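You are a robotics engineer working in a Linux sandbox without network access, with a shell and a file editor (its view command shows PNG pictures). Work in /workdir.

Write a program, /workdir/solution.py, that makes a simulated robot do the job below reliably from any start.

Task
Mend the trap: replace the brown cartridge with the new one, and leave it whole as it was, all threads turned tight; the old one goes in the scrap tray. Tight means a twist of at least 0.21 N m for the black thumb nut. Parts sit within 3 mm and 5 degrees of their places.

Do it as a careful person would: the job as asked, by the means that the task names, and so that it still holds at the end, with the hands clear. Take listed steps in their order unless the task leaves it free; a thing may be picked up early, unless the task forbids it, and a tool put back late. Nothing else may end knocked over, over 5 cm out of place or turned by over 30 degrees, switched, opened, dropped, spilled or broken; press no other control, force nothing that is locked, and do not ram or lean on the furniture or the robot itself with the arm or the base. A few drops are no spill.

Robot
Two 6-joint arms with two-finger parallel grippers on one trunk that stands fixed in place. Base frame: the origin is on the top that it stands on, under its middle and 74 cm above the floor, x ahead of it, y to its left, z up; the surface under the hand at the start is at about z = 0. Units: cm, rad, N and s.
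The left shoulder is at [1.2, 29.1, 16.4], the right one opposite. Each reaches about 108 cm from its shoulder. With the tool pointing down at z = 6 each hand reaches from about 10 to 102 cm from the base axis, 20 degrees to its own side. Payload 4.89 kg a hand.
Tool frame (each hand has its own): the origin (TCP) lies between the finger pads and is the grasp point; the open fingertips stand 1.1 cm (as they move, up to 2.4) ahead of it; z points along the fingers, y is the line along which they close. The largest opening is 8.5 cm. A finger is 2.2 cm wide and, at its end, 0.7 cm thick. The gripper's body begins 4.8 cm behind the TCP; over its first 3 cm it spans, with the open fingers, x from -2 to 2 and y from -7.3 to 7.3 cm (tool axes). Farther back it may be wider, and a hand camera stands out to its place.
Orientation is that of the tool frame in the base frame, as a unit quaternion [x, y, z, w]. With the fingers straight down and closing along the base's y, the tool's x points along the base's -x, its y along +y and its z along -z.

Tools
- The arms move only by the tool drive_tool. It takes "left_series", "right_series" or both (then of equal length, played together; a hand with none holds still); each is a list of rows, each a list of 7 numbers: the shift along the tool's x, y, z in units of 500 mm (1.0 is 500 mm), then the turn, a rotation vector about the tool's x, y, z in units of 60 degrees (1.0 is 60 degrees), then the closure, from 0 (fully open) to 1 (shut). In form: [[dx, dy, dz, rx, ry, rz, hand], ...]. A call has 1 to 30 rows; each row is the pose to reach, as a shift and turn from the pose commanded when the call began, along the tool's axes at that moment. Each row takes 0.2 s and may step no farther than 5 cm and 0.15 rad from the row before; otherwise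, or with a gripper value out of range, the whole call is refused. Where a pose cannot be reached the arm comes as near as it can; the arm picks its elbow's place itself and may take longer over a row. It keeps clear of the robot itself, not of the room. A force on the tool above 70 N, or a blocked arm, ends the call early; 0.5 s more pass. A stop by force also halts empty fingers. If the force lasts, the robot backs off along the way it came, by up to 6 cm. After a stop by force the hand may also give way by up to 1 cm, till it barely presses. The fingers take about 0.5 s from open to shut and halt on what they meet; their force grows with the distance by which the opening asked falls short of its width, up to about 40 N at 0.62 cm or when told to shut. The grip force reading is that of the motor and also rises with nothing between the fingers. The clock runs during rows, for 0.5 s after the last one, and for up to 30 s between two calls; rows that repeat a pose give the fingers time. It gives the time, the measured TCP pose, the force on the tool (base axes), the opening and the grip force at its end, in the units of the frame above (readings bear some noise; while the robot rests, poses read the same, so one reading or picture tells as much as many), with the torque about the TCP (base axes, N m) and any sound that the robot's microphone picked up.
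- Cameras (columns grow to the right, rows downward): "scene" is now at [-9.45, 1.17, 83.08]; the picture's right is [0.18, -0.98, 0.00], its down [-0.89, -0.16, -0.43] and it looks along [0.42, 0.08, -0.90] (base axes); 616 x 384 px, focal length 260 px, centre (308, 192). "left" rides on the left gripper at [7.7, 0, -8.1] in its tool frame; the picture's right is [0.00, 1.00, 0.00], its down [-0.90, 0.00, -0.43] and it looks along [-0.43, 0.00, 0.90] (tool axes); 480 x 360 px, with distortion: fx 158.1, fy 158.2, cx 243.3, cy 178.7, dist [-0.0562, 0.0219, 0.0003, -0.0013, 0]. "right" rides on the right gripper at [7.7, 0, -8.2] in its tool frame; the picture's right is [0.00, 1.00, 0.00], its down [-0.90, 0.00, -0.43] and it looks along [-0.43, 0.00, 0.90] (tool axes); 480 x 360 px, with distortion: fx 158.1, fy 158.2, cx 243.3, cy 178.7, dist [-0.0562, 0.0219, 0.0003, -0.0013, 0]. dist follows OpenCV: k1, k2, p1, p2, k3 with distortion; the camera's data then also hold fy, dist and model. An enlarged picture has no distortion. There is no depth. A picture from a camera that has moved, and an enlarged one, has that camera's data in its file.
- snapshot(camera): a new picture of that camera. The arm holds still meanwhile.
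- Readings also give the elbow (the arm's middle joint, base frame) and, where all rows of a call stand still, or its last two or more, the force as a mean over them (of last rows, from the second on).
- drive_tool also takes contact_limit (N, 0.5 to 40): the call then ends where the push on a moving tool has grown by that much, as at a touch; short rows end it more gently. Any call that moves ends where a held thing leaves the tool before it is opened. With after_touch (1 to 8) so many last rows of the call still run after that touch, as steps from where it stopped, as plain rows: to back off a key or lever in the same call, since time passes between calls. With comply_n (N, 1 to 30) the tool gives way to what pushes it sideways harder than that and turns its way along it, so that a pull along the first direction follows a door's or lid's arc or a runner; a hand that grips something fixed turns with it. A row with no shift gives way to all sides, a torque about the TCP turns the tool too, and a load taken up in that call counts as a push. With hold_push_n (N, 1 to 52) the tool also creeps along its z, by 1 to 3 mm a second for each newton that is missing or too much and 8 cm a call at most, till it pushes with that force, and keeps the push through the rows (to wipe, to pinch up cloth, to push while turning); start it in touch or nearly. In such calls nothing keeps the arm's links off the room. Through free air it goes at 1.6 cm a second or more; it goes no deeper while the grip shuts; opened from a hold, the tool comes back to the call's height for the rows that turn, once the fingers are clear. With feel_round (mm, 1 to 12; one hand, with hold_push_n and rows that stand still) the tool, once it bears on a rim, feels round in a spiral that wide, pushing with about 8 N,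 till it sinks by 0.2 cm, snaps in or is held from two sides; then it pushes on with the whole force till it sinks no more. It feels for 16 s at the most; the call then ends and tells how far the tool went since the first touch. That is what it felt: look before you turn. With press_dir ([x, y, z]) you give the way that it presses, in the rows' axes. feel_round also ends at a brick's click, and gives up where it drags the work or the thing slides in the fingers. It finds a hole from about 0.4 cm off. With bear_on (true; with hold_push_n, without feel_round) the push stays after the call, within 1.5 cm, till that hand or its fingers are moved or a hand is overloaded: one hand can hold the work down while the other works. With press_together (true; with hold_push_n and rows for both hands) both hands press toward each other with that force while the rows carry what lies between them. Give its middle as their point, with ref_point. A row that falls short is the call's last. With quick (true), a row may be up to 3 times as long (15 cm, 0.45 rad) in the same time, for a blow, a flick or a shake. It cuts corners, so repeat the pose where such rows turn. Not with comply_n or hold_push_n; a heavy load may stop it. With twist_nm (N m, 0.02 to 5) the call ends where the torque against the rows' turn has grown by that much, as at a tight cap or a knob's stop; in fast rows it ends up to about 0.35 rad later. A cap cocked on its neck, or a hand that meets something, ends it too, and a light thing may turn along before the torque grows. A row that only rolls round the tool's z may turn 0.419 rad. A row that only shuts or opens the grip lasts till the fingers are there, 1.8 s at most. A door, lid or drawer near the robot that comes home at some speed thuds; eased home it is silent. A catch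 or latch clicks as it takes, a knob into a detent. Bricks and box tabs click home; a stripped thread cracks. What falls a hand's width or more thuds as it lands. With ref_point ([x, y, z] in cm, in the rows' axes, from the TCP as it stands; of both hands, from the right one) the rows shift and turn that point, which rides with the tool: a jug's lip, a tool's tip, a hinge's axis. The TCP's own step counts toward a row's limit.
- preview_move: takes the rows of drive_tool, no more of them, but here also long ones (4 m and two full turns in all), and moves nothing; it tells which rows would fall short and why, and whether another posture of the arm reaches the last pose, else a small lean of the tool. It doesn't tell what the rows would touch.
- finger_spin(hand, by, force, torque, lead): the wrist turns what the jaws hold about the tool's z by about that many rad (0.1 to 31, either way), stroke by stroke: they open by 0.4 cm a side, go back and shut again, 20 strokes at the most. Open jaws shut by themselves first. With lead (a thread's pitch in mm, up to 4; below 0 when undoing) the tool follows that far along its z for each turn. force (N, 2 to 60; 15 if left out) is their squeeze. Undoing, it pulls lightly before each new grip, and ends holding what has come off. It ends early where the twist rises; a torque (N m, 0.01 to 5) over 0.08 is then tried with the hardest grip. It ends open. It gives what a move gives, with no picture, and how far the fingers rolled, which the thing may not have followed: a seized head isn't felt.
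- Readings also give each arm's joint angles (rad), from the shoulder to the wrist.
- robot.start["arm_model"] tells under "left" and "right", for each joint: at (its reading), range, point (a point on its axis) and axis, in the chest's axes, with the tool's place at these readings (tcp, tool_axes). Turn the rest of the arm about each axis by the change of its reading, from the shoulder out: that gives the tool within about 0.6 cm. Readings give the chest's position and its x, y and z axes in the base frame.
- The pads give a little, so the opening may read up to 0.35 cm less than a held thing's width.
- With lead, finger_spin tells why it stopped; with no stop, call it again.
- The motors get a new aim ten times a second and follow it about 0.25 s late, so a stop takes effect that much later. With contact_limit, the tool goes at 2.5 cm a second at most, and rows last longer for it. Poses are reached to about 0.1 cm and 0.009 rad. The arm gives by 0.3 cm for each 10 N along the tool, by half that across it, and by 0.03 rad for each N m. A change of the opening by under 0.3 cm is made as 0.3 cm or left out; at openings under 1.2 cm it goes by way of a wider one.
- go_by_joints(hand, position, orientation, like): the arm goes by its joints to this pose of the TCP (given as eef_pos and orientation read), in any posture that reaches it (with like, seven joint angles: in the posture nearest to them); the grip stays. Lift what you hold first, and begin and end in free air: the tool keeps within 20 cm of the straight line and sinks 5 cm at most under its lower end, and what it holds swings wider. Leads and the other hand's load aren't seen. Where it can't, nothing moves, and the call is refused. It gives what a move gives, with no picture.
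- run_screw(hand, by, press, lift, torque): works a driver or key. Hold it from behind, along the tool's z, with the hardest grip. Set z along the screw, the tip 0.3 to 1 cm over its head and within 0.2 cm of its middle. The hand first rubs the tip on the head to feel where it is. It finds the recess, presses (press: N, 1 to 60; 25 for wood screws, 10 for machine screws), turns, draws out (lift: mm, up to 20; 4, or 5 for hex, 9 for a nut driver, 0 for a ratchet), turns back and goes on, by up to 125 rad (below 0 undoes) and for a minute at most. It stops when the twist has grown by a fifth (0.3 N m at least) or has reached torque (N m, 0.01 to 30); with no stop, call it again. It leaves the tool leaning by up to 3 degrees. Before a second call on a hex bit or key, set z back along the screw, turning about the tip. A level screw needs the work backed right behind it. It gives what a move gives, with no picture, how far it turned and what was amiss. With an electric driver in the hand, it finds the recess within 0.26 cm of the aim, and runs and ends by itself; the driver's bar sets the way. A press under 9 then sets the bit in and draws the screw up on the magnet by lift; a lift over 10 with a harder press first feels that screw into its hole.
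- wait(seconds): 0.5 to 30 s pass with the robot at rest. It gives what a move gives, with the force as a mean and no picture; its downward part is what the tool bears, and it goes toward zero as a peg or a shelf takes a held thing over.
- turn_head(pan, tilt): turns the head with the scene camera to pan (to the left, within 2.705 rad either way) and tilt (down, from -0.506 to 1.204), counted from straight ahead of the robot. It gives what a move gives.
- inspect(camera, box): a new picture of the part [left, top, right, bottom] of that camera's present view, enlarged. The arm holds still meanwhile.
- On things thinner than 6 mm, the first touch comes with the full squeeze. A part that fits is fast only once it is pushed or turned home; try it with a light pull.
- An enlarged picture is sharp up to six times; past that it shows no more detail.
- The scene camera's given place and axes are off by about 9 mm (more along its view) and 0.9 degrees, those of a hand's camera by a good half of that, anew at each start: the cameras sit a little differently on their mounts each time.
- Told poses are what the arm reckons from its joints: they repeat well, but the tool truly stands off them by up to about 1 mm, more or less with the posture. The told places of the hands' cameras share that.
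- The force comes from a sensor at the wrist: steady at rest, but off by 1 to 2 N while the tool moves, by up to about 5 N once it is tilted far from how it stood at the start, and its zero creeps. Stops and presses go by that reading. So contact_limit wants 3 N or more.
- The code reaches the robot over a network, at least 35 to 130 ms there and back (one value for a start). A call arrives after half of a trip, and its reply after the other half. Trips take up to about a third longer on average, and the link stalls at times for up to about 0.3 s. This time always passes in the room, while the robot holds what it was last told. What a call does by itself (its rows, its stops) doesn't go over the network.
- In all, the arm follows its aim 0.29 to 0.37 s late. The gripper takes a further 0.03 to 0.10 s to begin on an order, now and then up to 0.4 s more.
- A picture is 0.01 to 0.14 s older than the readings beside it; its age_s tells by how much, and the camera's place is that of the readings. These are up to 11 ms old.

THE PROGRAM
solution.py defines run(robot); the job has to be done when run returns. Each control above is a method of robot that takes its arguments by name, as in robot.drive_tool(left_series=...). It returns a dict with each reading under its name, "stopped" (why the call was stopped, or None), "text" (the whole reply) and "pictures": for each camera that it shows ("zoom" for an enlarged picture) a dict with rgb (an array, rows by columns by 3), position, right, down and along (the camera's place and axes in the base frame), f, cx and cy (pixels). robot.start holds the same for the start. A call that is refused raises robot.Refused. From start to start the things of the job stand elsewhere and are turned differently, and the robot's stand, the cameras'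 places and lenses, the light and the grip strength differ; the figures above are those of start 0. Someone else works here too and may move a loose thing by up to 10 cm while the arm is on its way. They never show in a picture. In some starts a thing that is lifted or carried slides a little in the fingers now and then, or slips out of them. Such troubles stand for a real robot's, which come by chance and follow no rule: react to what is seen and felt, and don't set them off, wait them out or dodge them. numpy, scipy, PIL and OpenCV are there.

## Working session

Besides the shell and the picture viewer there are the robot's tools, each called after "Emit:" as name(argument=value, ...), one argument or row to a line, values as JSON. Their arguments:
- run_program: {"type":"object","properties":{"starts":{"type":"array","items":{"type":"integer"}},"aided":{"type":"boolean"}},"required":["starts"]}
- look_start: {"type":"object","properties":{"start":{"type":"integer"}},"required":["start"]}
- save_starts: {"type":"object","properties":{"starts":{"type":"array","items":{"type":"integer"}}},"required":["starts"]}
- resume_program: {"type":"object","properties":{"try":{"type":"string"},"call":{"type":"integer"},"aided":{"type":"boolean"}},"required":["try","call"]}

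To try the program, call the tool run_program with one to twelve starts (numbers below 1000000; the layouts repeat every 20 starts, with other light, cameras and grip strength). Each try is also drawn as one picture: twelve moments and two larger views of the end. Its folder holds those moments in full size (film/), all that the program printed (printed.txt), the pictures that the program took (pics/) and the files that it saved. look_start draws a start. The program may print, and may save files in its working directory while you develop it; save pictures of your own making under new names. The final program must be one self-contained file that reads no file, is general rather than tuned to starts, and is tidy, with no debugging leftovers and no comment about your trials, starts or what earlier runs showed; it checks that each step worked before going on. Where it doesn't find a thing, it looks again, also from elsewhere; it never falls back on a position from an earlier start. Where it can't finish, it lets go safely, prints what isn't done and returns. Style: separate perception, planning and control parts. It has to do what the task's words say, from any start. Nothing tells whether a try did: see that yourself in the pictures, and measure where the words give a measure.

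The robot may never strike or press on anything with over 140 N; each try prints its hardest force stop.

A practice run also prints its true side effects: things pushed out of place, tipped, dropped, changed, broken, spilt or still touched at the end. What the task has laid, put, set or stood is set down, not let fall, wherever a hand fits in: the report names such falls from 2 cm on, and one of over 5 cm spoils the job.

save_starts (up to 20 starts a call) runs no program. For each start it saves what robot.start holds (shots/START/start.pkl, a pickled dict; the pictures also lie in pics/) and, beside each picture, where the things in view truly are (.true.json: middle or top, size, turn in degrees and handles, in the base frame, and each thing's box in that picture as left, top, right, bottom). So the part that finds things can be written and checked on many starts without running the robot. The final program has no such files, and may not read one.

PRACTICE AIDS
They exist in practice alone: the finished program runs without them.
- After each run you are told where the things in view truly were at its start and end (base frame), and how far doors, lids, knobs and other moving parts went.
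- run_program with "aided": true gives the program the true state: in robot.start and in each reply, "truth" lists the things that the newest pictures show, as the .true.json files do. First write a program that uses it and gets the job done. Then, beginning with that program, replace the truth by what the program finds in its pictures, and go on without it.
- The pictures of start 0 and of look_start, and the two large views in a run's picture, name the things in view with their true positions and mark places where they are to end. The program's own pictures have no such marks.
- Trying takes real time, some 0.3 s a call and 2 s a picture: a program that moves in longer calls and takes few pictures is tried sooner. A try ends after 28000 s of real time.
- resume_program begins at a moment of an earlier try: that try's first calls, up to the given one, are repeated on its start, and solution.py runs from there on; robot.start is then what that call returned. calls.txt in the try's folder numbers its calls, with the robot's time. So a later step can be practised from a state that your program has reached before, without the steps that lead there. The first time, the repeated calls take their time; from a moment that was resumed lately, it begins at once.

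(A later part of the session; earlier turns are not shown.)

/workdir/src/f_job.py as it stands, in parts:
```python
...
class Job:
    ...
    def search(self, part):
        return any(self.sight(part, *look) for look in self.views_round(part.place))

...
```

Emit:
run_program(
  starts=[27,32,33,34,35,36,37,38],
  aided=true,
)

```text
start 27: the program ran to its end; ended at 1639 s after 862 calls; force stops 0; side effects: none; picture: runs/020_start27/film.png
truly, at the start (base frame, cm): new cartridge middle [23.5, 12.3, 2.8], turned -87.0 degrees; clear trap hood middle [23.5, 0.0, 6.8], turned -90.0 degrees; red clamp bar middle [23.5, 0.0, 10.9], turned -90.0 degrees; black thumb nut middle [23.5, 4.4, 12.4], turned -90.0 degrees; black thumb nut middle [23.5, -4.4, 12.4], turned -90.0 degrees; brown cartridge middle [23.5, 0.0, 6.1], turned -90.0 degrees; scrap tray top [25.5, 24.0, 0.4], turned -90.0 degrees; leaflet middle [51.6, 8.7, 13.3], turned -75.0 degrees; cream stem knob middle [38.5, -25.0, 2.8], turned 90.0 degrees; cream stem knob middle [38.5, -31.0, 2.8], turned 90.0 degrees; cream stem knob middle [31.9, -25.0, 2.8], turned -90.0 degrees; cream stem knob middle [31.9, -31.0, 2.8], turned -90.0 degrees; fittings board middle [28.5, -28.0, 1.5], turned -90.0 degrees
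truly, at the end (base frame, cm): new cartridge middle [23.5, 0.0, 6.1], turned 94.0 degrees; clear trap hood middle [23.5, 0.0, 6.8], turned -75.0 degrees; red clamp bar middle [23.5, 0.0, 10.9], turned -90.0 degrees; black thumb nut middle [23.5, 4.4, 12.4], turned -91.0 degrees; black thumb nut middle [23.5, -4.4, 12.4], turned 81.0 degrees; brown cartridge middle [25.6, 24.0, 2.4], turned -1.0 degrees; scrap tray top [25.5, 24.0, 0.4], turned -90.0 degrees; leaflet middle [51.6, 8.7, 13.3], turned -75.0 degrees; scrap tray middle [25.5, 24.0, 2.0], turned -90.0 degrees; cream stem knob middle [31.9, -25.0, 2.8], turned -90.0 degrees; hose nipple middle [23.3, -25.0, 2.6], turned -90.0 degrees; knurled union nut middle [18.5, -24.7, 1.9], turned -90.0 degrees; centring ring middle [27.9, -25.0, 1.8], turned -90.0 degrees; cream stem knob middle [38.5, -25.0, 2.8], turned 90.0 degrees
[[53, 37, 30], [29, 41, 57]]
['90:injected', '302:injected', '332:injected', '419:injected']

start 32: the program ran to its end; ended at 342 s after 242 calls; force stops 0; side effects: none; picture: runs/020_start32/film.png
truly, at the start (base frame, cm): new cartridge middle [33.8, 4.1, 2.8], turned -74.0 degrees; clear trap hood middle [23.5, 0.0, 6.8], turned -90.0 degrees; red clamp bar middle [23.5, 0.0, 10.9], turned -90.0 degrees; black thumb nut middle [23.5, 4.4, 12.4], turned -90.0 degrees; black thumb nut middle [23.5, -4.4, 12.4], turned -90.0 degrees; brown cartridge middle [23.5, 0.0, 6.1], turned -90.0 degrees; scrap tray top [25.5, 24.0, 0.4], turned -90.0 degrees; leaflet middle [48.8, 3.1, 13.3], turned -94.0 degrees; cream stem knob middle [38.5, -25.0, 2.8], turned 90.0 degrees; cream stem knob middle [31.9, -25.0, 2.8], turned -90.0 degrees; scrap tray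 middle [25.5, 24.0, 2.0], turned -90.0 degrees; cream stem knob middle [38.5, -31.0, 2.8], turned 90.0 degrees; cream stem knob middle [31.9, -31.0, 2.8], turned -90.0 degrees
truly, at the end (base frame, cm): new cartridge middle [33.8, 4.1, 2.8], turned -74.0 degrees; clear trap hood middle [23.5, 0.0, 6.8], turned -90.0 degrees; red clamp bar middle [23.5, 0.0, 10.9], turned -90.0 degrees; black thumb nut middle [23.5, 4.4, 12.4], turned -90.0 degrees; black thumb nut middle [13.6, -17.8, 1.5], turned 180.0 degrees; brown cartridge middle [23.5, 0.0, 6.1], turned -90.0 degrees; scrap tray top [25.5, 24.0, 0.4], turned -90.0 degrees; knurled union nut middle [18.5, -24.7, 1.9], turned -90.0 degrees; hose nipple middle [23.3, -25.0, 2.6], turned -90.0 degrees; knurled union nut middle [18.5, -31.3, 1.9], turned -90.0 degrees; blanking plug middle [23.3, -31.0, 2.6], turned -90.0 degrees; centring ring middle [27.9, -25.0, 1.8], turned -90.0 degrees; cream stem knob middle [31.9, -25.0, 2.8], turned -90.0 degrees; centring ring middle [27.9, -31.0, 1.8], turned -90.0 degrees; cream stem knob middle [31.9, -31.0, 2.8], turned -90.0 degrees; fittings board middle [28.5, -28.0, 1.5], turned -90.0 degrees
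Stopped: there is no room for the thumb nut. Not done: take off the first nut; take off the second nut; take off the clamp bar; take off the hood; put the brown cartridge in the scrap tray; fit the new cartridge; fit the hood; fit the clamp bar; put on the second nut; put on the first nut; turn both nuts tight; check the trap and the scrap tray.
['92:injected', '150:the hand cannot get at the thumb nut', '159:the hand cannot get at the thumb nut', '166:the hand cannot get at the thumb nut', '193:there is no room for the thumb nut', '200:there is no room for the thumb nut']

start 33: the program ran to its end; ended at 1667 s after 936 calls; force stops 0; side effects: none; picture: runs/020_start33/film.png
truly, at the start (base frame, cm): new cartridge middle [16.7, -17.6, 2.8], turned -60.0 degrees; clear trap hood middle [28.5, -5.0, 6.8], turned -90.0 degrees; red clamp bar middle [28.5, -5.0, 10.9], turned -90.0 degrees; black thumb nut middle [28.5, -0.6, 12.4], turned -90.0 degrees; black thumb nut middle [28.5, -9.4, 12.4], turned -90.0 degrees; brown cartridge middle [28.5, -5.0, 6.1], turned -90.0 degrees; scrap tray top [30.5, 19.0, 0.4], turned -90.0 degrees; leaflet middle [58.4, -16.0, 13.3], turned -91.0 degrees; cream stem knob middle [43.5, -30.0, 2.8], turned 90.0 degrees; cream stem knob middle [43.5, -36.0, 2.8], turned 90.0 degrees; cream stem knob middle [36.9, -30.0, 2.8], turned -90.0 degrees; cream stem knob middle [36.9, -36.0, 2.8], turned -90.0 degrees; fittings board middle [33.5, -33.0, 1.5], turned -90.0 degrees; scrap tray middle [30.5, 19.0, 2.0], turned -90.0 degrees; centring ring middle [32.9, -30.0, 1.8], turned -90.0 degrees; centring ring middle [32.9, -36.0, 1.8], turned -90.0 degrees
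truly, at the end (base frame, cm): new cartridge middle [28.5, -5.0, 6.1], turned -57.0 degrees; clear trap hood middle [28.5, -5.1, 6.8], turned -87.0 degrees; red clamp bar middle [28.6, -5.0, 10.9], turned -90.0 degrees; black thumb nut middle [28.5, -0.6, 12.4], turned -32.0 degrees; black thumb nut middle [28.5, -9.4, 12.4], turned -179.0 degrees; brown cartridge middle [30.5, 19.0, 2.4], turned 0.0 degrees; scrap tray top [30.5, 19.0, 0.4], turned -90.0 degrees; scrap tray middle [30.5, 19.0, 2.0], turned -90.0 degrees; leaflet middle [59.3, -15.7, 13.3], turned -89.0 degrees; hose nipple middle [28.3, -30.0, 2.6], turned -90.0 degrees; cream stem knob middle [36.9, -30.0, 2.8], turned -90.0 degrees; knurled union nut middle [23.5, -29.7, 1.9], turned -90.0 degrees; centring ring middle [32.9, -30.0, 1.8], turned -90.0 degrees; cream stem knob middle [43.5, -30.0, 2.8], turned 90.0 degrees
[[63, 60, 55], [44, 51, 59]]
['143:injected', '172:the fingers did not get hold of the thumb nut', '193:the fingers did not get hold of the thumb nut', '296:injected', '341:injected', '394:injected']

start 34: the program ran to its end; ended at 913 s after 502 calls; force stops 0; side effects: none; picture: runs/020_start34/film.png
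truly, at the start (base frame, cm): new cartridge middle [43.8, -0.2, 2.8], turned 101.0 degrees; clear trap hood middle [28.5, -5.0, 6.8], turned -90.0 degrees; red clamp bar middle [28.5, -5.0, 10.9], turned -90.0 degrees; black thumb nut middle [28.5, -0.6, 12.4], turned -90.0 degrees; black thumb nut middle [28.5, -9.4, 12.4], turned -90.0 degrees; brown cartridge middle [28.5, -5.0, 6.1], turned -90.0 degrees; scrap tray top [30.5, 19.0, 0.4], turned -90.0 degrees; leaflet middle [60.6, 0.4, 13.3], turned -86.0 degrees; cream stem knob middle [43.5, -30.0, 2.8], turned 90.0 degrees; cream stem knob middle [43.5, -36.0, 2.8], turned 90.0 degrees; cream stem knob middle [36.9, -30.0, 2.8], turned -90.0 degrees; cream stem knob middle [36.9, -36.0, 2.8], turned -90.0 degrees; fittings board middle [33.5, -33.0, 1.5], turned -90.0 degrees; centring ring middle [32.9, -30.0, 1.8], turned -90.0 degrees; scrap tray middle [30.5, 19.0, 2.0], turned -90.0 degrees; centring ring middle [32.9, -36.0, 1.8], turned -90.0 degrees
truly, at the end (base frame, cm): new cartridge middle [28.5, -5.0, 6.1], turned 125.0 degrees; clear trap hood middle [28.6, -4.9, 6.8], turned -102.0 degrees; red clamp bar middle [21.9, -8.4, 0.6], turned -86.0 degrees; black thumb nut middle [19.5, -16.0, 0.9], turned 150.0 degrees; black thumb nut middle [37.2, -3.6, 0.9], turned 114.0 degrees; brown cartridge middle [30.3, 19.1, 3.2], turned -90.0 degrees; scrap tray top [30.5, 19.0, 0.4], turned -90.0 degrees; knurled union nut middle [23.5, -29.7, 1.9], turned -90.0 degrees; hose nipple middle [28.3, -30.0, 2.6], turned -90.0 degrees; centring ring middle [32.9, -30.0, 1.8], turned -90.0 degrees; cream stem knob middle [36.9, -30.0, 2.8], turned -90.0 degrees; knurled union nut middle [23.5,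 -36.3, 1.9], turned -90.0 degrees; blanking plug middle [28.3, -36.0, 2.6], turned -90.0 degrees; cream stem knob middle [43.5, -30.0, 2.8], turned 90.0 degrees; scrap tray middle [30.5, 19.0, 2.0], turned -90.0 degrees; centring ring middle [32.9, -36.0, 1.8], turned -90.0 degrees
Stopped: the hand cannot get at the clamp bar. Not done: fit the clamp bar; put on the second nut; put on the first nut; turn both nuts tight; check the trap and the scrap tray.
['89:injected', '173:injected', '201:injected', '321:injected', '436:the hand cannot get at the clamp bar', '449:the hand cannot get at the clamp bar']

start 35: the program ran to its end; ended at 1292 s after 853 calls; force stops 0; side effects: none; picture: runs/020_start35/film.png
truly, at the start (base frame, cm): new cartridge middle [14.6, -12.1, 2.8], turned -1.0 degrees; clear trap hood middle [28.5, -5.0, 6.8], turned -90.0 degrees; red clamp bar middle [28.5, -5.0, 10.9], turned -90.0 degrees; black thumb nut middle [28.5, -0.6, 12.4], turned -90.0 degrees; black thumb nut middle [28.5, -9.4, 12.4], turned -90.0 degrees; brown cartridge middle [28.5, -5.0, 6.1], turned -90.0 degrees; scrap tray top [30.5, 19.0, 0.4], turned -90.0 degrees; leaflet middle [59.2, 2.6, 13.3], turned -95.0 degrees; cream stem knob middle [43.5, -30.0, 2.8], turned 90.0 degrees; cream stem knob middle [43.5, -36.0, 2.8], turned 90.0 degrees; cream stem knob middle [36.9, -30.0, 2.8], turned -90.0 degrees; cream stem knob middle [36.9, -36.0, 2.8], turned -90.0 degrees; leaflet middle [61.9, -62.0, 13.3], turned -90.0 degrees; fittings board middle [33.5, -33.0, 1.5], turned -90.0 degrees; centring ring middle [32.9, -30.0, 1.8], turned -90.0 degrees; centring ring middle [32.9, -36.0, 1.8], turned -90.0 degrees
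truly, at the end (base frame, cm): new cartridge middle [28.5, -5.0, 6.1], turned -11.0 degrees; clear trap hood middle [28.5, -5.0, 6.8], turned -47.0 degrees; red clamp bar middle [28.5, -4.9, 10.9], turned -90.0 degrees; black thumb nut middle [9.4, 15.8, 0.9], turned -133.0 degrees; black thumb nut middle [22.4, -18.0, 0.9], turned -30.0 degrees; brown cartridge middle [30.2, 19.0, 3.2], turned -90.0 degrees; scrap tray top [30.5, 19.0, 0.4], turned -90.0 degrees; scrap tray middle [30.5, 19.0, 2.0], turned -90.0 degrees
Stopped: the hand cannot get at the thumb nut. Not done: put on the second nut; put on the first nut; turn both nuts tight; check the trap and the scrap tray.
['90:injected', '164:the part slipped out of the fingers', '303:injected', '424:the hand cannot get at the thumb nut', '474:injected', '620:injected']

start 36: the program ran to its end; ended at 679 s after 420 calls; force stops 0; side effects: none; picture: runs/020_start36/film.png
truly, at the start (base frame, cm): new cartridge middle [37.5, -14.5, 2.8], turned -118.0 degrees; clear trap hood middle [28.5, -5.0, 6.8], turned -90.0 degrees; red clamp bar middle [28.5, -5.0, 10.9], turned -90.0 degrees; black thumb nut middle [28.5, -0.6, 12.4], turned -90.0 degrees; black thumb nut middle [28.5, -9.4, 12.4], turned -90.0 degrees; brown cartridge middle [28.5, -5.0, 6.1], turned -90.0 degrees; scrap tray top [30.5, 19.0, 0.4], turned -90.0 degrees; leaflet middle [55.0, -3.3, 13.3], turned -86.0 degrees; scrap tray middle [30.5, 19.0, 2.0], turned -90.0 degrees; cream stem knob middle [43.5, -36.0, 2.8], turned 90.0 degrees; cream stem knob middle [43.5, -30.0, 2.8], turned 90.0 degrees; cream stem knob middle [36.9, -36.0, 2.8], turned -90.0 degrees; leaflet middle [61.9, -62.0, 13.3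], turned -90.0 degrees; cream stem knob middle [36.9, -30.0, 2.8], turned -90.0 degrees; fittings board middle [33.5, -33.0, 1.5], turned -90.0 degrees
truly, at the end (base frame, cm): new cartridge middle [37.5, -14.5, 2.8], turned -118.0 degrees; clear trap hood middle [28.5, -5.0, 6.8], turned -90.0 degrees; red clamp bar middle [28.5, -5.0, 10.9], turned -90.0 degrees; black thumb nut middle [9.1, -31.2, 1.5], turned -120.0 degrees; black thumb nut middle [18.5, 6.0, 0.9], turned 75.0 degrees; brown cartridge middle [28.5, -5.0, 6.1], turned -90.0 degrees; scrap tray top [30.5, 19.0, 0.4], turned -90.0 degrees; leaflet middle [55.0, -3.3, 13.3], turned -86.0 degrees; scrap tray middle [30.5, 19.0, 2.0], turned -90.0 degrees; cream stem knob middle [36.9, -30.0, 2.8], turned -90.0 degrees; hose nipple middle [28.3, -30.0, 2.6], turned -90.0 degrees; knurled union nut middle [23.5, -29.7, 1.9], turned -90.0 degrees; centring ring middle [32.9, -30.0, 1.8], turned -90.0 degrees; cream stem knob middle [43.5, -30.0, 2.8], turned 90.0 degrees
Stopped: the thumb nut is not to be found. Not done: take off the second nut; take off the clamp bar; take off the hood; put the brown cartridge in the scrap tray; fit the new cartridge; fit the hood; fit the clamp bar; put on the second nut; put on the first nut; turn both nuts tight; check the trap and the scrap tray.
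['145:injected', '199:the thumb nut is not to be found', '253:the thumb nut is not to be found', '308:the thumb nut is not to be found', '365:the thumb nut is not to be found', '419:the thumb nut is not to be found']

start 37: the program ran to its end; ended at 311 s after 207 calls; force stops 0; side effects: none; picture: runs/020_start37/film.png
truly, at the start (base frame, cm): new cartridge middle [11.5, -5.7, 2.8], turned 124.0 degrees; clear trap hood middle [23.5, 5.0, 6.8], turned -90.0 degrees; red clamp bar middle [23.5, 5.0, 10.9], turned -90.0 degrees; black thumb nut middle [23.5, 9.4, 12.4], turned -90.0 degrees; black thumb nut middle [23.5, 0.6, 12.4], turned -90.0 degrees; brown cartridge middle [23.5, 5.0, 6.1], turned -90.0 degrees; scrap tray top [25.5, 29.0, 0.4], turned -90.0 degrees; leaflet middle [50.9, 14.0, 13.3], turned -75.0 degrees; scrap tray middle [25.5, 29.0, 2.0], turned -90.0 degrees; cream stem knob middle [38.5, -20.0, 2.8], turned 90.0 degrees; cream stem knob middle [38.5, -26.0, 2.8], turned 90.0 degrees; cream stem knob middle [31.9, -20.0, 2.8], turned -90.0 degrees; cream stem knob middle [31.9, -26.0, 2.8], turned -90.0 degrees
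truly, at the end (base frame, cm): new cartridge middle [11.5, -5.7, 2.8], turned 124.0 degrees; clear trap hood middle [23.5, 5.0, 6.8], turned -90.0 degrees; red clamp bar middle [23.5, 5.0, 10.9], turned -90.0 degrees; black thumb nut middle [23.5, 9.4, 12.4], turned -90.0 degrees; black thumb nut middle [34.4, -9.8, 1.5], turned 0.0 degrees; brown cartridge middle [23.5, 5.0, 6.1], turned -90.0 degrees; scrap tray top [25.5, 29.0, 0.4], turned -90.0 degrees; cream stem knob middle [31.9, -20.0, 2.8], turned -90.0 degrees; cream stem knob middle [38.5, -20.0, 2.8], turned 90.0 degrees; centring ring middle [27.9, -20.0, 1.8], turned -90.0 degrees; cream stem knob middle [31.9, -26.0, 2.8], turned -90.0 degrees; cream stem knob middle [38.5, -26.0, 2.8], turned 90.0 degrees; hose nipple middle [23.3, -20.0, 2.6], turned -90.0 degrees; fittings board middle [28.5, -23.0, 1.5], turned -90.0 degrees; centring ring middle [27.9, -26.0, 1.8], turned -90.0 degrees; knurled union nut middle [18.5, -19.7, 1.9], turned -90.0 degrees
Stopped: there is no room for the thumb nut. Not done: take off the first nut; take off the second nut; take off the clamp bar; take off the hood; put the brown cartridge in the scrap tray; fit the new cartridge; fit the hood; fit the clamp bar; put on the second nut; put on the first nut; turn both nuts tight; check the trap and the scrap tray.
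['91:injected', '161:there is no room for the thumb nut', '166:there is no room for the thumb nut', '170:there is no room for the thumb nut', '174:there is no room for the thumb nut', '178:there is no room for the thumb nut']

start 38: the program ran to its end; ended at 557 s after 329 calls; force stops 0; side effects: none; picture: runs/020_start38/film.png
truly, at the start (base frame, cm): new cartridge middle [22.5, -20.7, 2.8], turned 172.0 degrees; clear trap hood middle [28.5, -5.0, 6.8], turned -90.0 degrees; red clamp bar middle [28.5, -5.0, 10.9], turned -90.0 degrees; black thumb nut middle [28.5, -0.6, 12.4], turned -90.0 degrees; black thumb nut middle [28.5, -9.4, 12.4], turned -90.0 degrees; brown cartridge middle [28.5, -5.0, 6.1], turned -90.0 degrees; scrap tray top [30.5, 19.0, 0.4], turned -90.0 degrees; cream stem knob middle [43.5, -30.0, 2.8], turned 90.0 degrees; cream stem knob middle [43.5, -36.0, 2.8], turned 90.0 degrees; cream stem knob middle [36.9, -30.0, 2.8], turned -90.0 degrees; leaflet middle [58.8, -1.0, 13.3], turned -81.0 degrees; cream stem knob middle [36.9, -36.0, 2.8], turned -90.0 degrees; fittings board middle [33.5, -33.0, 1.5], turned -90.0 degrees; centring ring middle [32.9, -30.0, 1.8], turned -90.0 degrees; centring ring middle [32.9, -36.0, 1.8], turned -90.0 degrees; hose nipple middle [28.3, -30.0, 2.6], turned -90.0 degrees
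truly, at the end (base frame, cm): new cartridge middle [22.5, -20.7, 2.8], turned 172.0 degrees; clear trap hood middle [39.5, 2.9, 3.5], turned 78.0 degrees; red clamp bar middle [16.8, -8.9, 0.6], turned -93.0 degrees; black thumb nut middle [38.4, 7.3, 0.9], turned 55.0 degrees; black thumb nut middle [18.6, 6.0, 0.9], turned -121.0 degrees; brown cartridge middle [28.5, -5.0, 6.1], turned -90.0 degrees; scrap tray top [30.5, 19.0, 0.4], turned -90.0 degrees; leaflet middle [58.8, -1.0, 13.3], turned -81.0 degrees; scrap tray middle [30.5, 19.0, 2.0], turned -90.0 degrees; cream stem knob middle [36.9, -30.0, 2.8], turned -90.0 degrees; cream stem knob middle [43.5, -30.0, 2.8], turned 90.0 degrees
Stopped: the hand cannot get at the hood. Not done: take off the hood; put the brown cartridge in the scrap tray; fit the new cartridge; fit the hood; fit the clamp bar; put on the second nut; put on the first nut; turn both nuts tight; check the trap and the scrap tray.
['92:injected', '243:injected', '270:injected', '282:the hand cannot get at the hood', '295:the hand cannot get at the hood', '307:the hand cannot get at the hood']
```

```bash
cd /workdir; cat > tmp/lg.py <<'E'
import sys,re,ast
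d,a,b=sys.argv[1],int(sys.argv[2]),int(sys.argv[3]); keep=sys.argv[4].split(',') if len(sys.argv)>4 else []; full=len(sys.argv)>5
n=0; prev=None; pv=0
for l in open(f'runs/{d}/log.txt'):
    l=l.rstrip(); m=re.match(r'  (\d+) ',l)
    if m: n=int(m[1])
    if not a<=n<=b: continue
    if ' inspect ' in l:
        T=ast.literal_eval(l[l.index('['):]); l=l[:l.index('[')]+' '.join(f'{t[0]}{t[1]}y{t[2]:.0f}t{t[3]}' for t in T if t[0] in keep)
    elif ' preview ' in l:
        pv+=1
        if pv>2: continue
        l=l[:150]
    elif m:
        if not full and 'stopped' not in l: prev=l; continue
    if not ' preview ' in l and pv: 
        if pv>2: print(f'   ..{pv} previews')
        pv=0
    if l.startswith('# find') and not any(k in l for k in keep): continue
    l=re.sub(r"\[-1.83, .*3.4\]","ALL",l); l=re.sub(r"Solid\(.*","",l); l=re.sub(r"; the commanded.*","",l); l=re.sub(r" t=[\d.]+ drive","",l); l=re.sub(r"\(array\((.*)\), (.....).*\)",r"\1 \2",l)
    if prev and not full and l.startswith(('>','!')): print('   @',re.search(r'p=.*w=\S+',prev)[0]); prev=None
    print(l[:170])
E
python3 tmp/lg.py 020_start32 90 200 nut
```

```text
   @ p=[13.58, -7.01, 15.01] j7=-1.12 w=0.0
! SETBACK injected
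> recover
   @ p=[13.54, -7.03, 21.03] j7=-1.12 w=0.0
> lay_aside thumb nut
> search thumb nut
  98 inspect right nut[23.5, 4.4, 12.4]y-90t0 nut[14.8, -14.7, 0.9]y108t180
# find thumb nut 75 0.0  0.1s
# find thumb nut 10248 0.77 [14.96, -14.78, 0.9] z[0.0, -0.0, -1.0] err 0.18 tilt 180 1.0s
   @ p=[13.5, -7.08, 25.96] j7=-1.48 w=0.0
> take_upright thumb nut
> fetch thumb nut
= choose_yaw thumb nut [14.96, -14.78, 2.55] ALL -> 1.31
  104 inspect right nut[23.5, 4.4, 12.4]y-90t0 nut[14.8, -14.7, 0.9]y108t180
   @ p=[14.86, -14.82, 21.03] j7=-0.54 w=4.45
> refresh
# find thumb nut 75 0.74 [14.91, -14.76, 0.9] z[0.0, -0.0, -1.0] err 0.13 tilt 180 0.1s
# find thumb nut 75 0.74 [14.91, -14.76, 0.9] z[0.0, -0.0, -1.0] err 0.13 tilt 180 0.1s
  108 inspect right nut[23.5, 4.4, 12.4]y-90t0 nut[14.8, -14.7, 0.9]y108t180
# find thumb nut 75 0.73 [14.87, -14.68, 0.9] z[0.0, -0.0, -1.0] err 0.07 tilt 180 0.1s
   @ p=[14.86, -14.75, 7.78] j7=-0.54 w=4.45
> pick thumb nut 
  114 preview right hand would fall short: row 11 (row 11: the arm would meet the other arm; short by 0.4 cm and 0.0 rad; another posture of the arm r
  116 preview right hand would fall short: row 17 (row 17: the arm would meet the robot's body; short by 0.7 cm and 0.0 rad; another posture of the ar
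= parking_spot thumb nut -> [ 18.56094235, -16.02083363,   2.55      ] -1.04
   @ p=[14.86, -14.61, 2.5] j7=-0.54 w=3.01
> set_down [18.56, -16.02, 2.55] -1.05
> release [18.56, -16.02, 2.55] -1.05
  123 11 {'contact_limit': 4.0} p=[18.5, -16.01, 2.5] j7=1.68 w=3.01 F=[0.3, 0.2, 0.9] Tz=0.01 ["stopped in row 7 (right hand): the force on the tool changed by as much a
   @ p=[18.49, -16.01, 2.5] j7=1.68 w=4.36
> grip_aslant thumb nut
  132 preview right hand would fall short: row 9 (row 9: the arm would meet the other arm; short by 0.7 cm and 0.0 rad; another posture of the arm rea
= parking_spot thumb nut -> [ 13.56094235, -16.02083363,   2.4276507 ] 1.570
   @ p=[18.08, -15.12, 21.02] j7=1.72 w=3.01
> release [13.56, -16.02, 2.43] 1.57
  140 11 {'contact_limit': 4.0} p=[13.66, -16.0, 2.37] j7=-0.27 w=3.01 F=[0.8, 0.1, 0.9] Tz=0.01 ["stopped in row 7 (right hand): the force on the tool changed by as much
   @ p=[13.61, -16.02, 21.04] j7=-0.80 w=4.36
> fetch thumb nut
= choose_yaw thumb nut [11.81, -16.0, 2.65] [-1.58, 1.57] -> -1.58
  148 inspect right nut[23.5, 4.4, 12.4]y-90t0 nut[13.3, -17.8, 1.5]y180t90
   @ p=[11.73, -16.02, 20.99] j7=2.40 w=4.36
> refresh
# find thumb nut 75 0.04 [12.39, -15.47, 0.9] z[0.0, 0.0, 1.0] err 2.50 tilt 90 0.1s
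# find thumb nut 4547 0.55 [13.31, -17.72, 1.45] z[0.01, -1.0, 0.0] err 0.08 tilt 90 0.6s
# find thumb nut 75 0.04 [12.39, -15.47, 0.9] z[0.0, 0.0, 1.0] err 2.50 tilt 90 0.1s
# find thumb nut 4547 0.55 [13.31, -17.72, 1.45] z[0.01, -1.0, 0.0] err 0.08 tilt 90 0.7s
  149 preview right hand would fall short: row 14 (row 14: the arm would meet the robot's body; short by 0.5 cm and 0.0 rad; no clear posture reaches 
  150 preview right hand would fall short: row 17 (row 17: the arm would meet the robot's body; short by 0.5 cm and 0.0 rad; no clear posture reaches 
= choose_yaw thumb nut [13.31, -17.72, 2.65] [-1.56, 1.58] -> None
! SETBACK the hand cannot get at the thumb nut
> recover
   @ p=[11.73, -16.02, 20.99] j7=2.40 w=4.36
> lay_aside thumb nut
> search thumb nut
  156 inspect right nut[23.5, 4.4, 12.4]y-90t0 nut[13.3, -17.8, 1.5]y180t90
# find thumb nut 75 0.41 [13.38, -17.76, 1.45] z[0.0, -1.0, 0.0] err 0.09 tilt 90 0.1s
# find thumb nut 7417 0.41 [13.39, -17.77, 1.45] z[0.01, -1.0, 0.0] err 0.09 tilt 90 1.0s
   @ p=[13.36, -17.77, 26.02] j7=-1.74 w=4.36
> take_upright thumb nut
> fetch thumb nut
  158 preview right hand would fall short: row 18 (row 18: the arm would meet the robot's body; short by 0.4 cm and 0.0 rad; no clear posture reaches 
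  159 preview right hand would fall short: row 14 (row 14: the arm would meet the robot's body; short by 0.4 cm and 0.0 rad; no clear posture reaches 
= choose_yaw thumb nut [13.39, -17.77, 2.65] [-1.56, 1.58] -> None
   @ p=[13.36, -17.76, 26.02] j7=-1.74 w=4.36
! SETBACK the hand cannot get at the thumb nut
> recover
   @ p=[13.36, -17.76, 26.02] j7=-1.74 w=4.36
> lay_aside thumb nut
> search thumb nut
  163 inspect right nut[23.5, 4.4, 12.4]y-90t0 nut[13.3, -17.8, 1.5]y180t90
# find thumb nut 75 0.4 [13.39, -17.77, 1.45] z[-0.02, -1.0, 0.0] err 0.09 tilt 90 0.1s
# find thumb nut 7478 0.4 [13.39, -17.77, 1.45] z[-0.01, -1.0, 0.0] err 0.10 tilt 90 1.0s
   @ p=[13.36, -17.76, 26.02] j7=-1.74 w=4.36
> take_upright thumb nut
> fetch thumb nut
  165 preview right hand would fall short: row 18 (row 18: the arm would meet the robot's body; short by 0.4 cm and 0.0 rad; no clear posture reaches 
  166 preview right hand would fall short: row 14 (row 14: the arm would meet the robot's body; short by 0.4 cm and 0.0 rad; no clear posture reaches 
= choose_yaw thumb nut [13.39, -17.77, 2.65] [-1.59, 1.55] -> None
   @ p=[13.36, -17.76, 26.02] j7=-1.74 w=4.36
! SETBACK the hand cannot get at the thumb nut
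> recover
   @ p=[13.36, -17.76, 26.02] j7=-1.74 w=4.36
> lay_aside thumb nut
> search thumb nut
  170 inspect right nut[23.5, 4.4, 12.4]y-90t0 nut[13.3, -17.8, 1.5]y180t90
# find thumb nut 75 0.39 [13.41, -17.75, 1.45] z[-0.01, -1.0, 0.0] err 0.12 tilt 90 0.1s
# find thumb nut 7478 0.39 [13.41, -17.77, 1.45] z[-0.02, -1.0, 0.0] err 0.12 tilt 90 0.9s
  174 inspect right nut[23.5, 4.4, 12.4]y-90t0 nut[13.3, -17.8, 1.5]y180t90
# find thumb nut 75 0.41 [13.28, -17.73, 1.45] z[0.01, -1.0, 0.0] err 0.07 tilt 90 0.1s
# find thumb nut 7478 0.42 [13.29, -17.72, 1.45] z[0.01, -1.0, 0.0] err 0.08 tilt 90 1.0s
   @ p=[13.4, -17.75, 26.0] j7=1.40 w=4.36
> take_upright thumb nut
> fetch thumb nut
= choose_yaw thumb nut [13.29, -17.72, 2.65] [-1.56, 1.58] -> -1.56
  180 inspect right nut[23.5, 4.4, 12.4]y-90t0 nut[13.3, -17.8, 1.5]y180t90
   @ p=[13.3, -17.79, 21.04] j7=2.28 w=4.36
> refresh
# find thumb nut 75 0.5 [13.36, -17.7, 1.45] z[0.01, -1.0, 0.0] err 0.12 tilt 90 0.1s
# find thumb nut 4248 0.51 [13.36, -17.7, 1.45] z[0.01, -1.0, 0.0] err 0.12 tilt 90 0.7s
# find thumb nut 75 0.5 [13.36, -17.7, 1.45] z[0.01, -1.0, 0.0] err 0.12 tilt 90 0.2s
# find thumb nut 4248 0.51 [13.36, -17.7, 1.45] z[0.01, -1.0, 0.0] err 0.12 tilt 90 0.7s
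  184 inspect right nut[23.5, 4.4, 12.4]y-90t0 nut[13.3, -17.8, 1.5]y180t90
# find thumb nut 75 0.66 [13.33, -17.85, 1.45] z[-0.01, -1.0, 0.0] err 0.06 tilt 90 0.2s
   @ p=[13.31, -17.79, 8.87] j7=2.29 w=4.36
> pick thumb nut 
  192 preview right hand would fall short: row 17, 18 (row 17: the arm would meet the robot's body; short by 0.4 cm and 0.0 rad; another posture of th
  193 preview right hand would fall short: row 17, 18 (row 17: the arm would meet the robot's body; short by 0.4 cm and 0.0 rad; another posture of th
   @ p=[13.26, -17.93, 2.69] j7=2.29 w=2.92
! SETBACK there is no room for the thumb nut
> recover
  197 preview right hand would fall short: row 9 (row 9: the arm would meet the other arm; short by 0.5 cm and 0.0 rad; another posture of the arm rea
  199 preview right hand would fall short: row 16, 17 (row 16: the arm would meet the robot's body; short by 0.4 cm and 0.0 rad; another posture of th
   ..3 previews
   @ p=[13.17, -17.91, 20.94] j7=2.30 w=2.92
! SETBACK there is no room for the thumb nut
> let_go
> recover
```

```bash
cd /workdir; python3 tmp/lg.py 020_start37 118 166 nut; python3 tmp/lg.py 020_start33 160 196 nut full | grep -v "^# find"
```

```text
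  121 11 {'contact_limit': 4.0} p=[34.56, -8.0, 2.58] j7=2.13 w=2.91 F=[-0.1, 0.4, 1.6] Tz=0.02 ["stopped in row 7 (right hand): the force on the tool changed by as much 
   @ p=[34.55, -8.0, 2.58] j7=2.13 w=4.45
> grip_aslant thumb nut
  130 preview right hand would fall short: row 5, 6, 7, 8, 9, 10, 11, 12, 13, 14, 15, 16 (row 5: the arm would meet the other arm; short by 1.6 cm and
= parking_spot thumb nut -> [34.46211667, -7.99440018,  2.4276507 ] 1.570
   @ p=[34.48, -7.03, 21.01] j7=2.16 w=2.91
> release [34.46, -7.99, 2.43] 1.57
  138 11 {'contact_limit': 4.0} p=[34.42, -7.99, 2.47] j7=-0.46 w=2.91 F=[0.8, -0.4, 1.7] Tz=-0.09 ["stopped in row 7 (right hand): the force on the tool changed by as mu
   @ p=[34.35, -7.99, 21.03] j7=-1.00 w=4.39
> fetch thumb nut
= choose_yaw thumb nut [32.57, -7.99, 2.65] [-1.57, 1.57] -> -1.57
  146 inspect right nut[23.5, 9.4, 12.4]y-90t0 nut[34.4, -9.8, 1.5]y0t90
   @ p=[32.46, -8.0, 20.96] j7=2.17 w=4.39
> refresh
# find thumb nut 75 0.0  0.1s
# find thumb nut 4675 0.6 [34.4, -9.77, 1.45] z[0.01, -1.0, 0.0] err 0.03 tilt 90 0.7s
# find thumb nut 75 0.0  0.1s
# find thumb nut 4675 0.6 [34.4, -9.77, 1.45] z[0.01, -1.0, 0.0] err 0.03 tilt 90 0.7s
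= choose_yaw thumb nut [34.4, -9.77, 2.65] [-1.56, 1.58] -> -1.56
  149 inspect right nut[23.5, 9.4, 12.4]y-90t0 nut[34.4, -9.8, 1.5]y0t90
   @ p=[34.31, -9.79, 20.96] j7=2.10 w=4.39
> refresh
# find thumb nut 75 0.61 [34.42, -9.74, 1.45] z[0.01, -1.0, 0.0] err 0.06 tilt 90 0.1s
# find thumb nut 4383 0.61 [34.42, -9.74, 1.45] z[0.01, -1.0, 0.0] err 0.06 tilt 90 0.8s
# find thumb nut 75 0.61 [34.42, -9.74, 1.45] z[0.01, -1.0, 0.0] err 0.06 tilt 90 0.1s
# find thumb nut 4383 0.61 [34.42, -9.74, 1.45] z[0.01, -1.0, 0.0] err 0.06 tilt 90 0.8s
  153 inspect right nut[23.5, 9.4, 12.4]y-90t0 nut[34.4, -9.8, 1.5]y0t90
# find thumb nut 75 0.62 [34.42, -9.77, 1.45] z[-0.0, -1.0, 0.0] err 0.04 tilt 90 0.2s
   @ p=[34.38, -9.78, 8.88] j7=2.10 w=4.39
> pick thumb nut 
  160 preview right hand would fall short: row 6, 7, 8, 9, 10, 11, 12, 13, 14, 15, 16, 17 (row 6: the arm would meet the other arm; short by 1.7 cm an
   @ p=[34.4, -9.78, 2.64] j7=2.10 w=2.89
! SETBACK there is no room for the thumb nut
> recover
  165 preview right hand would fall short: row 5, 6, 7, 8, 9, 10, 11, 12, 13, 14, 15, 16 (row 5: the arm would meet the other arm; short by 1.9 cm and
   @ p=[34.28, -9.75, 20.99] j7=2.11 w=2.89
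! SETBACK there is no room for the thumb nut
> recover
  161 6  p=[47.25, -25.92, 38.01] j7=-0.52 w=4.48 F=[0.3, -0.1, 0.5] Tz=0.02
  162 6  p=[47.25, -25.9, 20.97] j7=-0.52 w=4.48 F=[0.5, 0.8, 0.3] Tz=0.02
  163 inspect right nut[47.1, -25.9, 1.5]y-53t90 nut[38.5, 1.1, 0.9]y-21t0
> refresh
  164 2  p=[47.16, -25.8, 20.98] j7=-0.51 w=4.48 F=[0.4, 0.6, 0.4] Tz=0.03
  165 25 {'contact_limit': 4.0} p=[47.21, -25.8, 8.9] j7=-0.51 w=4.48 F=[0.7, 0.4, 0.6] Tz=0.01
  166 2 {'contact_limit': 4.0} p=[47.22, -25.8, 8.92] j7=-0.51 w=4.48 F=[0.84, 0.48, 0.64] Tz=0.01
  167 inspect right nut[47.1, -25.9, 1.5]y-53t90 nut[38.5, 1.1, 0.9]y-21t0
  168 2  p=[47.21, -25.8, 8.91] j7=-0.61 w=4.48 F=[0.3, 0.9, 0.5] Tz=0.01
> pick thumb nut 
  169 2  p=[47.21, -25.8, 8.91] j7=-0.61 w=4.48 F=[0.6, 1.3, 0.7] Tz=0.02
  170 2  p=[47.21, -25.91, 8.9] j7=-0.61 w=4.48 F=[0.2, 1.1, 0.6] Tz=0.02
  171 13 {'contact_limit': 5} p=[47.21, -25.89, 4.65] j7=-0.61 w=4.48 F=[0.5, 0.7, 0.3] Tz=0.01 ["stopped in row 11 (right hand): the force on the tool changed by as much
  172 2  p=[47.22, -25.91, 4.85] j7=-0.61 w=4.48 F=[0.3, 0.3, 0.2] Tz=0.0
! SETBACK the fingers did not get hold of the thumb nut
> recover
  173 3  p=[47.22, -25.91, 4.85] j7=-0.61 w=4.48 F=[0.29, 0.25, 0.32] Tz=0.0
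  174 8  p=[47.21, -26.01, 21.04] j7=-0.62 w=4.48 F=[0.5, 1.2, 0.2] Tz=0.01
> lay_aside thumb nut
> search thumb nut
  176 3  p=[47.27, -25.99, 26.03] j7=-0.62 w=4.48 F=[0.5, 0.7, 0.1] Tz=-0.01
  177 7  p=[47.22, -25.98, 26.0] j7=-1.42 w=4.48 F=[0.9, 1.2, -0.1] Tz=0.01
  178 3  p=[47.23, -25.98, 26.0] j7=-2.23 w=4.48 F=[1.0, 0.7, 0.2] Tz=0.0
  179 inspect right nut[47.3, -26.1, 1.5]y-53t90 nut[38.5, 1.1, 0.9]y-21t0
> take_upright thumb nut
> fetch thumb nut
  180 3  p=[47.23, -25.98, 26.0] j7=-2.23 w=4.48 F=[0.54, 0.65, 0.24] Tz=-0.01
= choose_yaw thumb nut [47.34, -26.03, 2.65] [0.62] -> 0.62
  182 7  p=[47.43, -26.1, 25.96] j7=-1.43 w=4.48 F=[-0.2, 0.7, 0.7] Tz=0.01
  183 4  p=[47.44, -26.11, 25.96] j7=-0.56 w=4.48 F=[0.2, 0.3, -0.1] Tz=-0.01
  184 3  p=[47.37, -26.11, 20.98] j7=-0.56 w=4.48 F=[-0.1, 0.6, 0.7] Tz=0.01
  185 inspect right nut[47.3, -26.1, 1.5]y-53t90 nut[38.5, 1.1, 0.9]y-21t0
> refresh
  186 2  p=[47.37, -26.12, 20.99] j7=-0.56 w=4.48 F=[0.0, 0.6, 0.2] Tz=0.01
  187 25 {'contact_limit': 4.0} p=[47.34, -26.0, 8.91] j7=-0.56 w=4.48 F=[0.4, 0.2, 0.6] Tz=0.01
  188 2 {'contact_limit': 4.0} p=[47.35, -26.01, 8.93] j7=-0.56 w=4.48 F=[0.38, 0.15, 0.6] Tz=0.01
  189 inspect right nut[47.3, -26.1, 1.5]y-53t90 nut[38.5, 1.1, 0.9]y-21t0
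  190 2  p=[47.35, -26.0, 8.92] j7=-0.63 w=4.48 F=[0.6, 0.2, 0.3] Tz=0.01
> pick thumb nut 
  191 2  p=[47.35, -26.0, 8.92] j7=-0.63 w=4.48 F=[0.3, 0.2, 0.2] Tz=0.01
  192 13 {'contact_limit': 5} p=[47.36, -25.99, 4.36] j7=-0.63 w=4.48 F=[0.3, -0.2, 0.1] Tz=0.01 ["stopped in row 12 (right hand): the force on the tool changed by as muc
  193 2  p=[47.34, -26.0, 4.57] j7=-0.62 w=4.48 F=[0.2, -0.1, 0.5] Tz=-0.01
! SETBACK the fingers did not get hold of the thumb nut
> recover
  194 3  p=[47.34, -26.0, 4.57] j7=-0.62 w=4.48 F=[0.4, 0.15, 0.39] Tz=-0.01
  195 8  p=[47.29, -25.9, 21.03] j7=-0.62 w=4.48 F=[-0.1, 0.8, -0.3] Tz=-0.02
> lay_aside thumb nut
> search thumb nut
```

```bash
cd /workdir; cat > tmp/sl.py <<'E'
import sys,re,ast,glob,numpy as np
K={'thumb nut':'nut','clamp bar':'bar','hood':'hood','brown cartridge':'old','new cartridge':'new'}
n=0
for f in sorted(glob.glob('runs/0[12]*/log.txt')):
    L=open(f).read().split('\n'); n+=any('inspect scene' in l for l in L)
    for i,l in enumerate(L):
        if 'SETBACK the part slipped' in l:
            p=[x for x in L[:i] if ' p=[' in x][-1]; st=[x for x in L[:i] if x.startswith(('> lay_aside','> fit','> scrap','> start_nut'))][-1]
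            k=next((v for a,v in K.items() if a in st),'old'); nx=next((x for x in L[i:] if ' inspect ' in x and f"'{k}'" in x),'[]')
            T=[t[1:] for t in ast.literal_eval(nx[nx.index('['):]) if t[0]==k]
            print(f.split('/')[1],st[2:],p.split()[0],re.search(r'p=\[.*?\]',p)[0],T)
print(n)
E
python3 tmp/sl.py; python3 tmp/lg.py 020_start34 200 222 bar;  python3 tmp/lg.py 020_start34 424 450 bar; python3 tmp/lg.py 020_start38 268 296 hood,nut
```

```text
017_start0 lay_aside thumb nut 134 p=[18.48, 6.01, 17.89] [([20.1, 1.5, 0.9], -37.0, 180), ([19.5, -16.0, 0.9], 158.0, 0)]
017_start13 lay_aside clamp bar 265 p=[40.59, 2.1, 13.26] [([42.2, 1.7, 0.6], 69.0, 0)]
   @ p=[39.44, -10.94, 14.88] j7=-0.34 w=0.0
! SETBACK injected
> recover
   @ p=[39.46, -10.94, 21.04] j7=-0.34 w=0.0
> lay_aside hood
> search hood
  208 inspect right bar[21.9, -8.4, 0.6]y-86t180
   @ p=[39.51, -10.99, 25.97] j7=-1.82 w=0.0
> take_upright hood
> fetch hood
= choose_yaw hood [39.24, -10.96, 4.1] [0.79] -> 0.79
  214 inspect right bar[21.9, -8.4, 0.6]y-86t180
   @ p=[39.31, -10.95, 20.98] j7=-0.34 w=7.63
> refresh
  218 inspect right bar[21.9, -8.4, 0.6]y-86t180
   @ p=[39.35, -10.89, 11.82] j7=-0.35 w=7.63
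> pick hood 
  428 11 {'contact_limit': 5} p=[28.49, -4.95, 12.71] j7=-0.84 w=0.0 F=[-0.5, 0.0, 1.5] Tz=0.0 ["stopped in row 10 (right hand): the force on the tool changed by as much 
= height_at [28.49, -4.98, 0.0] 10.3 -> 10.31
   @ p=[28.53, -4.92, 14.2] j7=-0.84 w=0.0
> fit clamp bar
> insert clamp bar 1.57 10.3
> take_upright clamp bar
> fetch clamp bar
= choose_yaw clamp bar [21.86, -8.53, 2.55] [-1.51, 1.63] -> 1.63
  434 inspect right bar[21.9, -8.4, 0.6]y-86t180
   @ p=[21.86, -8.53, 20.98] j7=-0.87 w=4.44
> refresh
# find clamp bar 75 0.55 [21.93, -8.43, 0.6] z[0.0, 0.0, 1.0] err 0.04 tilt 180 0.1s
# find clamp bar 5017 0.55 [21.93, -8.43, 0.6] z[0.0, 0.0, 1.0] err 0.04 tilt 180 1.0s
# find clamp bar 75 0.55 [21.93, -8.43, 0.6] z[0.0, 0.0, 1.0] err 0.04 tilt 180 0.1s
# find clamp bar 5017 0.55 [21.93, -8.43, 0.6] z[0.0, 0.0, 1.0] err 0.04 tilt 180 1.0s
  436 28 {'contact_limit': 4.0} p=[21.98, -8.4, 7.99] j7=-0.87 w=4.49 F=[0.7, 0.5, 2.9] Tz=0.0 ["stopped in row 28 (right hand): the force on the tool changed by as much 
   @ p=[21.97, -8.49, 20.96] j7=-0.87 w=4.44
! SETBACK the hand cannot get at the clamp bar
> recover
   @ p=[21.92, -8.49, 20.99] j7=-0.87 w=4.44
> fit clamp bar
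> insert clamp bar 1.57 10.3
> take_upright clamp bar
> search clamp bar
  442 inspect right bar[21.9, -8.4, 0.6]y-86t180
# find clamp bar 75 0.67 [21.86, -8.51, 0.6] z[0.0, 0.0, 1.0] err 0.12 tilt 180 0.1s
   @ p=[21.93, -8.48, 26.01] j7=-1.51 w=4.44
> fetch clamp bar
= choose_yaw clamp bar [21.86, -8.51, 2.55] [-1.5, 1.64] -> 1.64
  447 inspect right bar[21.9, -8.4, 0.6]y-86t180
   @ p=[21.85, -8.62, 20.97] j7=-0.88 w=4.44
> refresh
# find clamp bar 75 0.54 [21.93, -8.43, 0.6] z[0.0, 0.0, 1.0] err 0.04 tilt 180 0.1s
# find clamp bar 5017 0.54 [21.93, -8.43, 0.6] z[0.0, 0.0, 1.0] err 0.04 tilt 180 1.3s
# find clamp bar 75 0.54 [21.93, -8.43, 0.6] z[0.0, 0.0, 1.0] err 0.04 tilt 180 0.1s
# find clamp bar 5017 0.54 [21.93, -8.43, 0.6] z[0.0, 0.0, 1.0] err 0.04 tilt 180 1.3s
  449 28 {'contact_limit': 4.0} p=[21.92, -8.45, 7.97] j7=-0.88 w=4.49 F=[-0.3, 0.4, 3.0] Tz=0.0 ["stopped in row 28 (right hand): the force on the tool changed by as muc
   @ p=[21.85, -8.54, 20.97] j7=-0.88 w=4.44
! SETBACK the hand cannot get at the clamp bar
> recover
   @ p=[39.54, -4.02, 15.01] j7=-0.99 w=0.0
! SETBACK injected
> recover
   @ p=[39.44, -4.03, 20.93] j7=-0.99 w=0.0
> lay_aside hood
> search hood
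  276 inspect right hood[39.5, 2.9, 3.5]y78t180 nut[38.4, 7.3, 0.9]y55t0 nut[18.6, 6.0, 0.9]y-121t0
# find hood 75 0.11 [38.5, -2.39, 2.9] z[0.86, -0.51, 0.0] err 5.39 tilt 180 0.1s
# find hood 10232 0.65 [39.55, 2.79, 3.5] z[0.0, -0.0, -1.0] err 0.12 tilt 180 1.8s
   @ p=[39.52, -4.03, 25.89] j7=-1.70 w=0.0
> take_upright hood
> fetch hood
= choose_yaw hood [39.55, 2.79, 4.7] ALL -> -0.26
  282 inspect right hood[39.5, 2.9, 3.5]y78t180 nut[38.4, 7.3, 0.9]y55t0 nut[18.6, 6.0, 0.9]y-121t0
   @ p=[39.46, 2.8, 20.88] j7=0.95 w=7.64
> refresh
# find hood 75 0.3 [40.02, 2.49, 2.9] z[-0.99, 0.16, 0.0] err 0.66 tilt 180 0.1s
# find hood 4593 0.3 [40.02, 2.49, 2.9] z[-0.99, 0.16, 0.0] err 0.66 tilt 180 1.3s
# find hood 75 0.3 [40.02, 2.49, 2.9] z[-0.99, 0.16, 0.0] err 0.66 tilt 180 0.1s
# find hood 4593 0.3 [40.02, 2.49, 2.9] z[-0.99, 0.16, 0.0] err 0.66 tilt 180 1.3s
! SETBACK the hand cannot get at the hood
> recover
   @ p=[39.48, 2.82, 21.0] j7=0.95 w=7.64
> lay_aside hood
> search hood
  289 inspect right hood[39.5, 2.9, 3.5]y78t180 nut[38.4, 7.3, 0.9]y55t0 nut[18.6, 6.0, 0.9]y-121t0
# find hood 75 0.0  0.1s
# find hood 9875 0.56 [39.56, 2.8, 3.5] z[0.0, -0.0, -1.0] err 0.12 tilt 180 2.1s
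   @ p=[39.57, 2.78, 25.97] j7=-1.59 w=7.64
> take_upright hood
> fetch hood
= choose_yaw hood [39.56, 2.8, 4.7] ALL -> -0.26
  295 inspect right hood[39.5, 2.9, 3.5]y78t180 nut[38.4, 7.3, 0.9]y55t0 nut[18.6, 6.0, 0.9]y-121t0
   @ p=[39.59, 2.8, 21.03] j7=0.94 w=7.64
> refresh
# find hood 75 0.29 [40.11, 2.38, 2.9] z[-0.99, -0.13, 0.0] err 0.80 tilt 180 0.1s
# find hood 4593 0.29 [40.01, 2.5, 2.9] z[-0.99, 0.13, 0.0] err 0.65 tilt 180 1.2s
# find hood 75 0.29 [40.11, 2.38, 2.9] z[-0.99, -0.13, 0.0] err 0.80 tilt 180 0.1s
# find hood 4593 0.29 [40.01, 2.5, 2.9] z[-0.99, 0.13, 0.0] err 0.65 tilt 180 1.4s
! SETBACK the hand cannot get at the hood
> recover
   @ p=[39.59, 2.8, 21.04] j7=0.94 w=7.64
> lay_aside hood
> search hoodTraceback (most recent call last):
  File "/workdir/tmp/sl.py", line 8, in <module>
    p=[x for x in L[:i] if ' p=[' in x][-1]; st=[x for x in L[:i] if x.startswith(('> lay_aside','> fit','> scrap','> start_nut'))][-1]
                                                ~~~~~~~~~~~~~~~~~~~~~~~~~~~~~~~~~~~~~~~~~~~~~~~~~~~~~~~~~~~~~~~~~~~~~~~~~~~~~~~~~~~^^^^
IndexError: list index out of range
```

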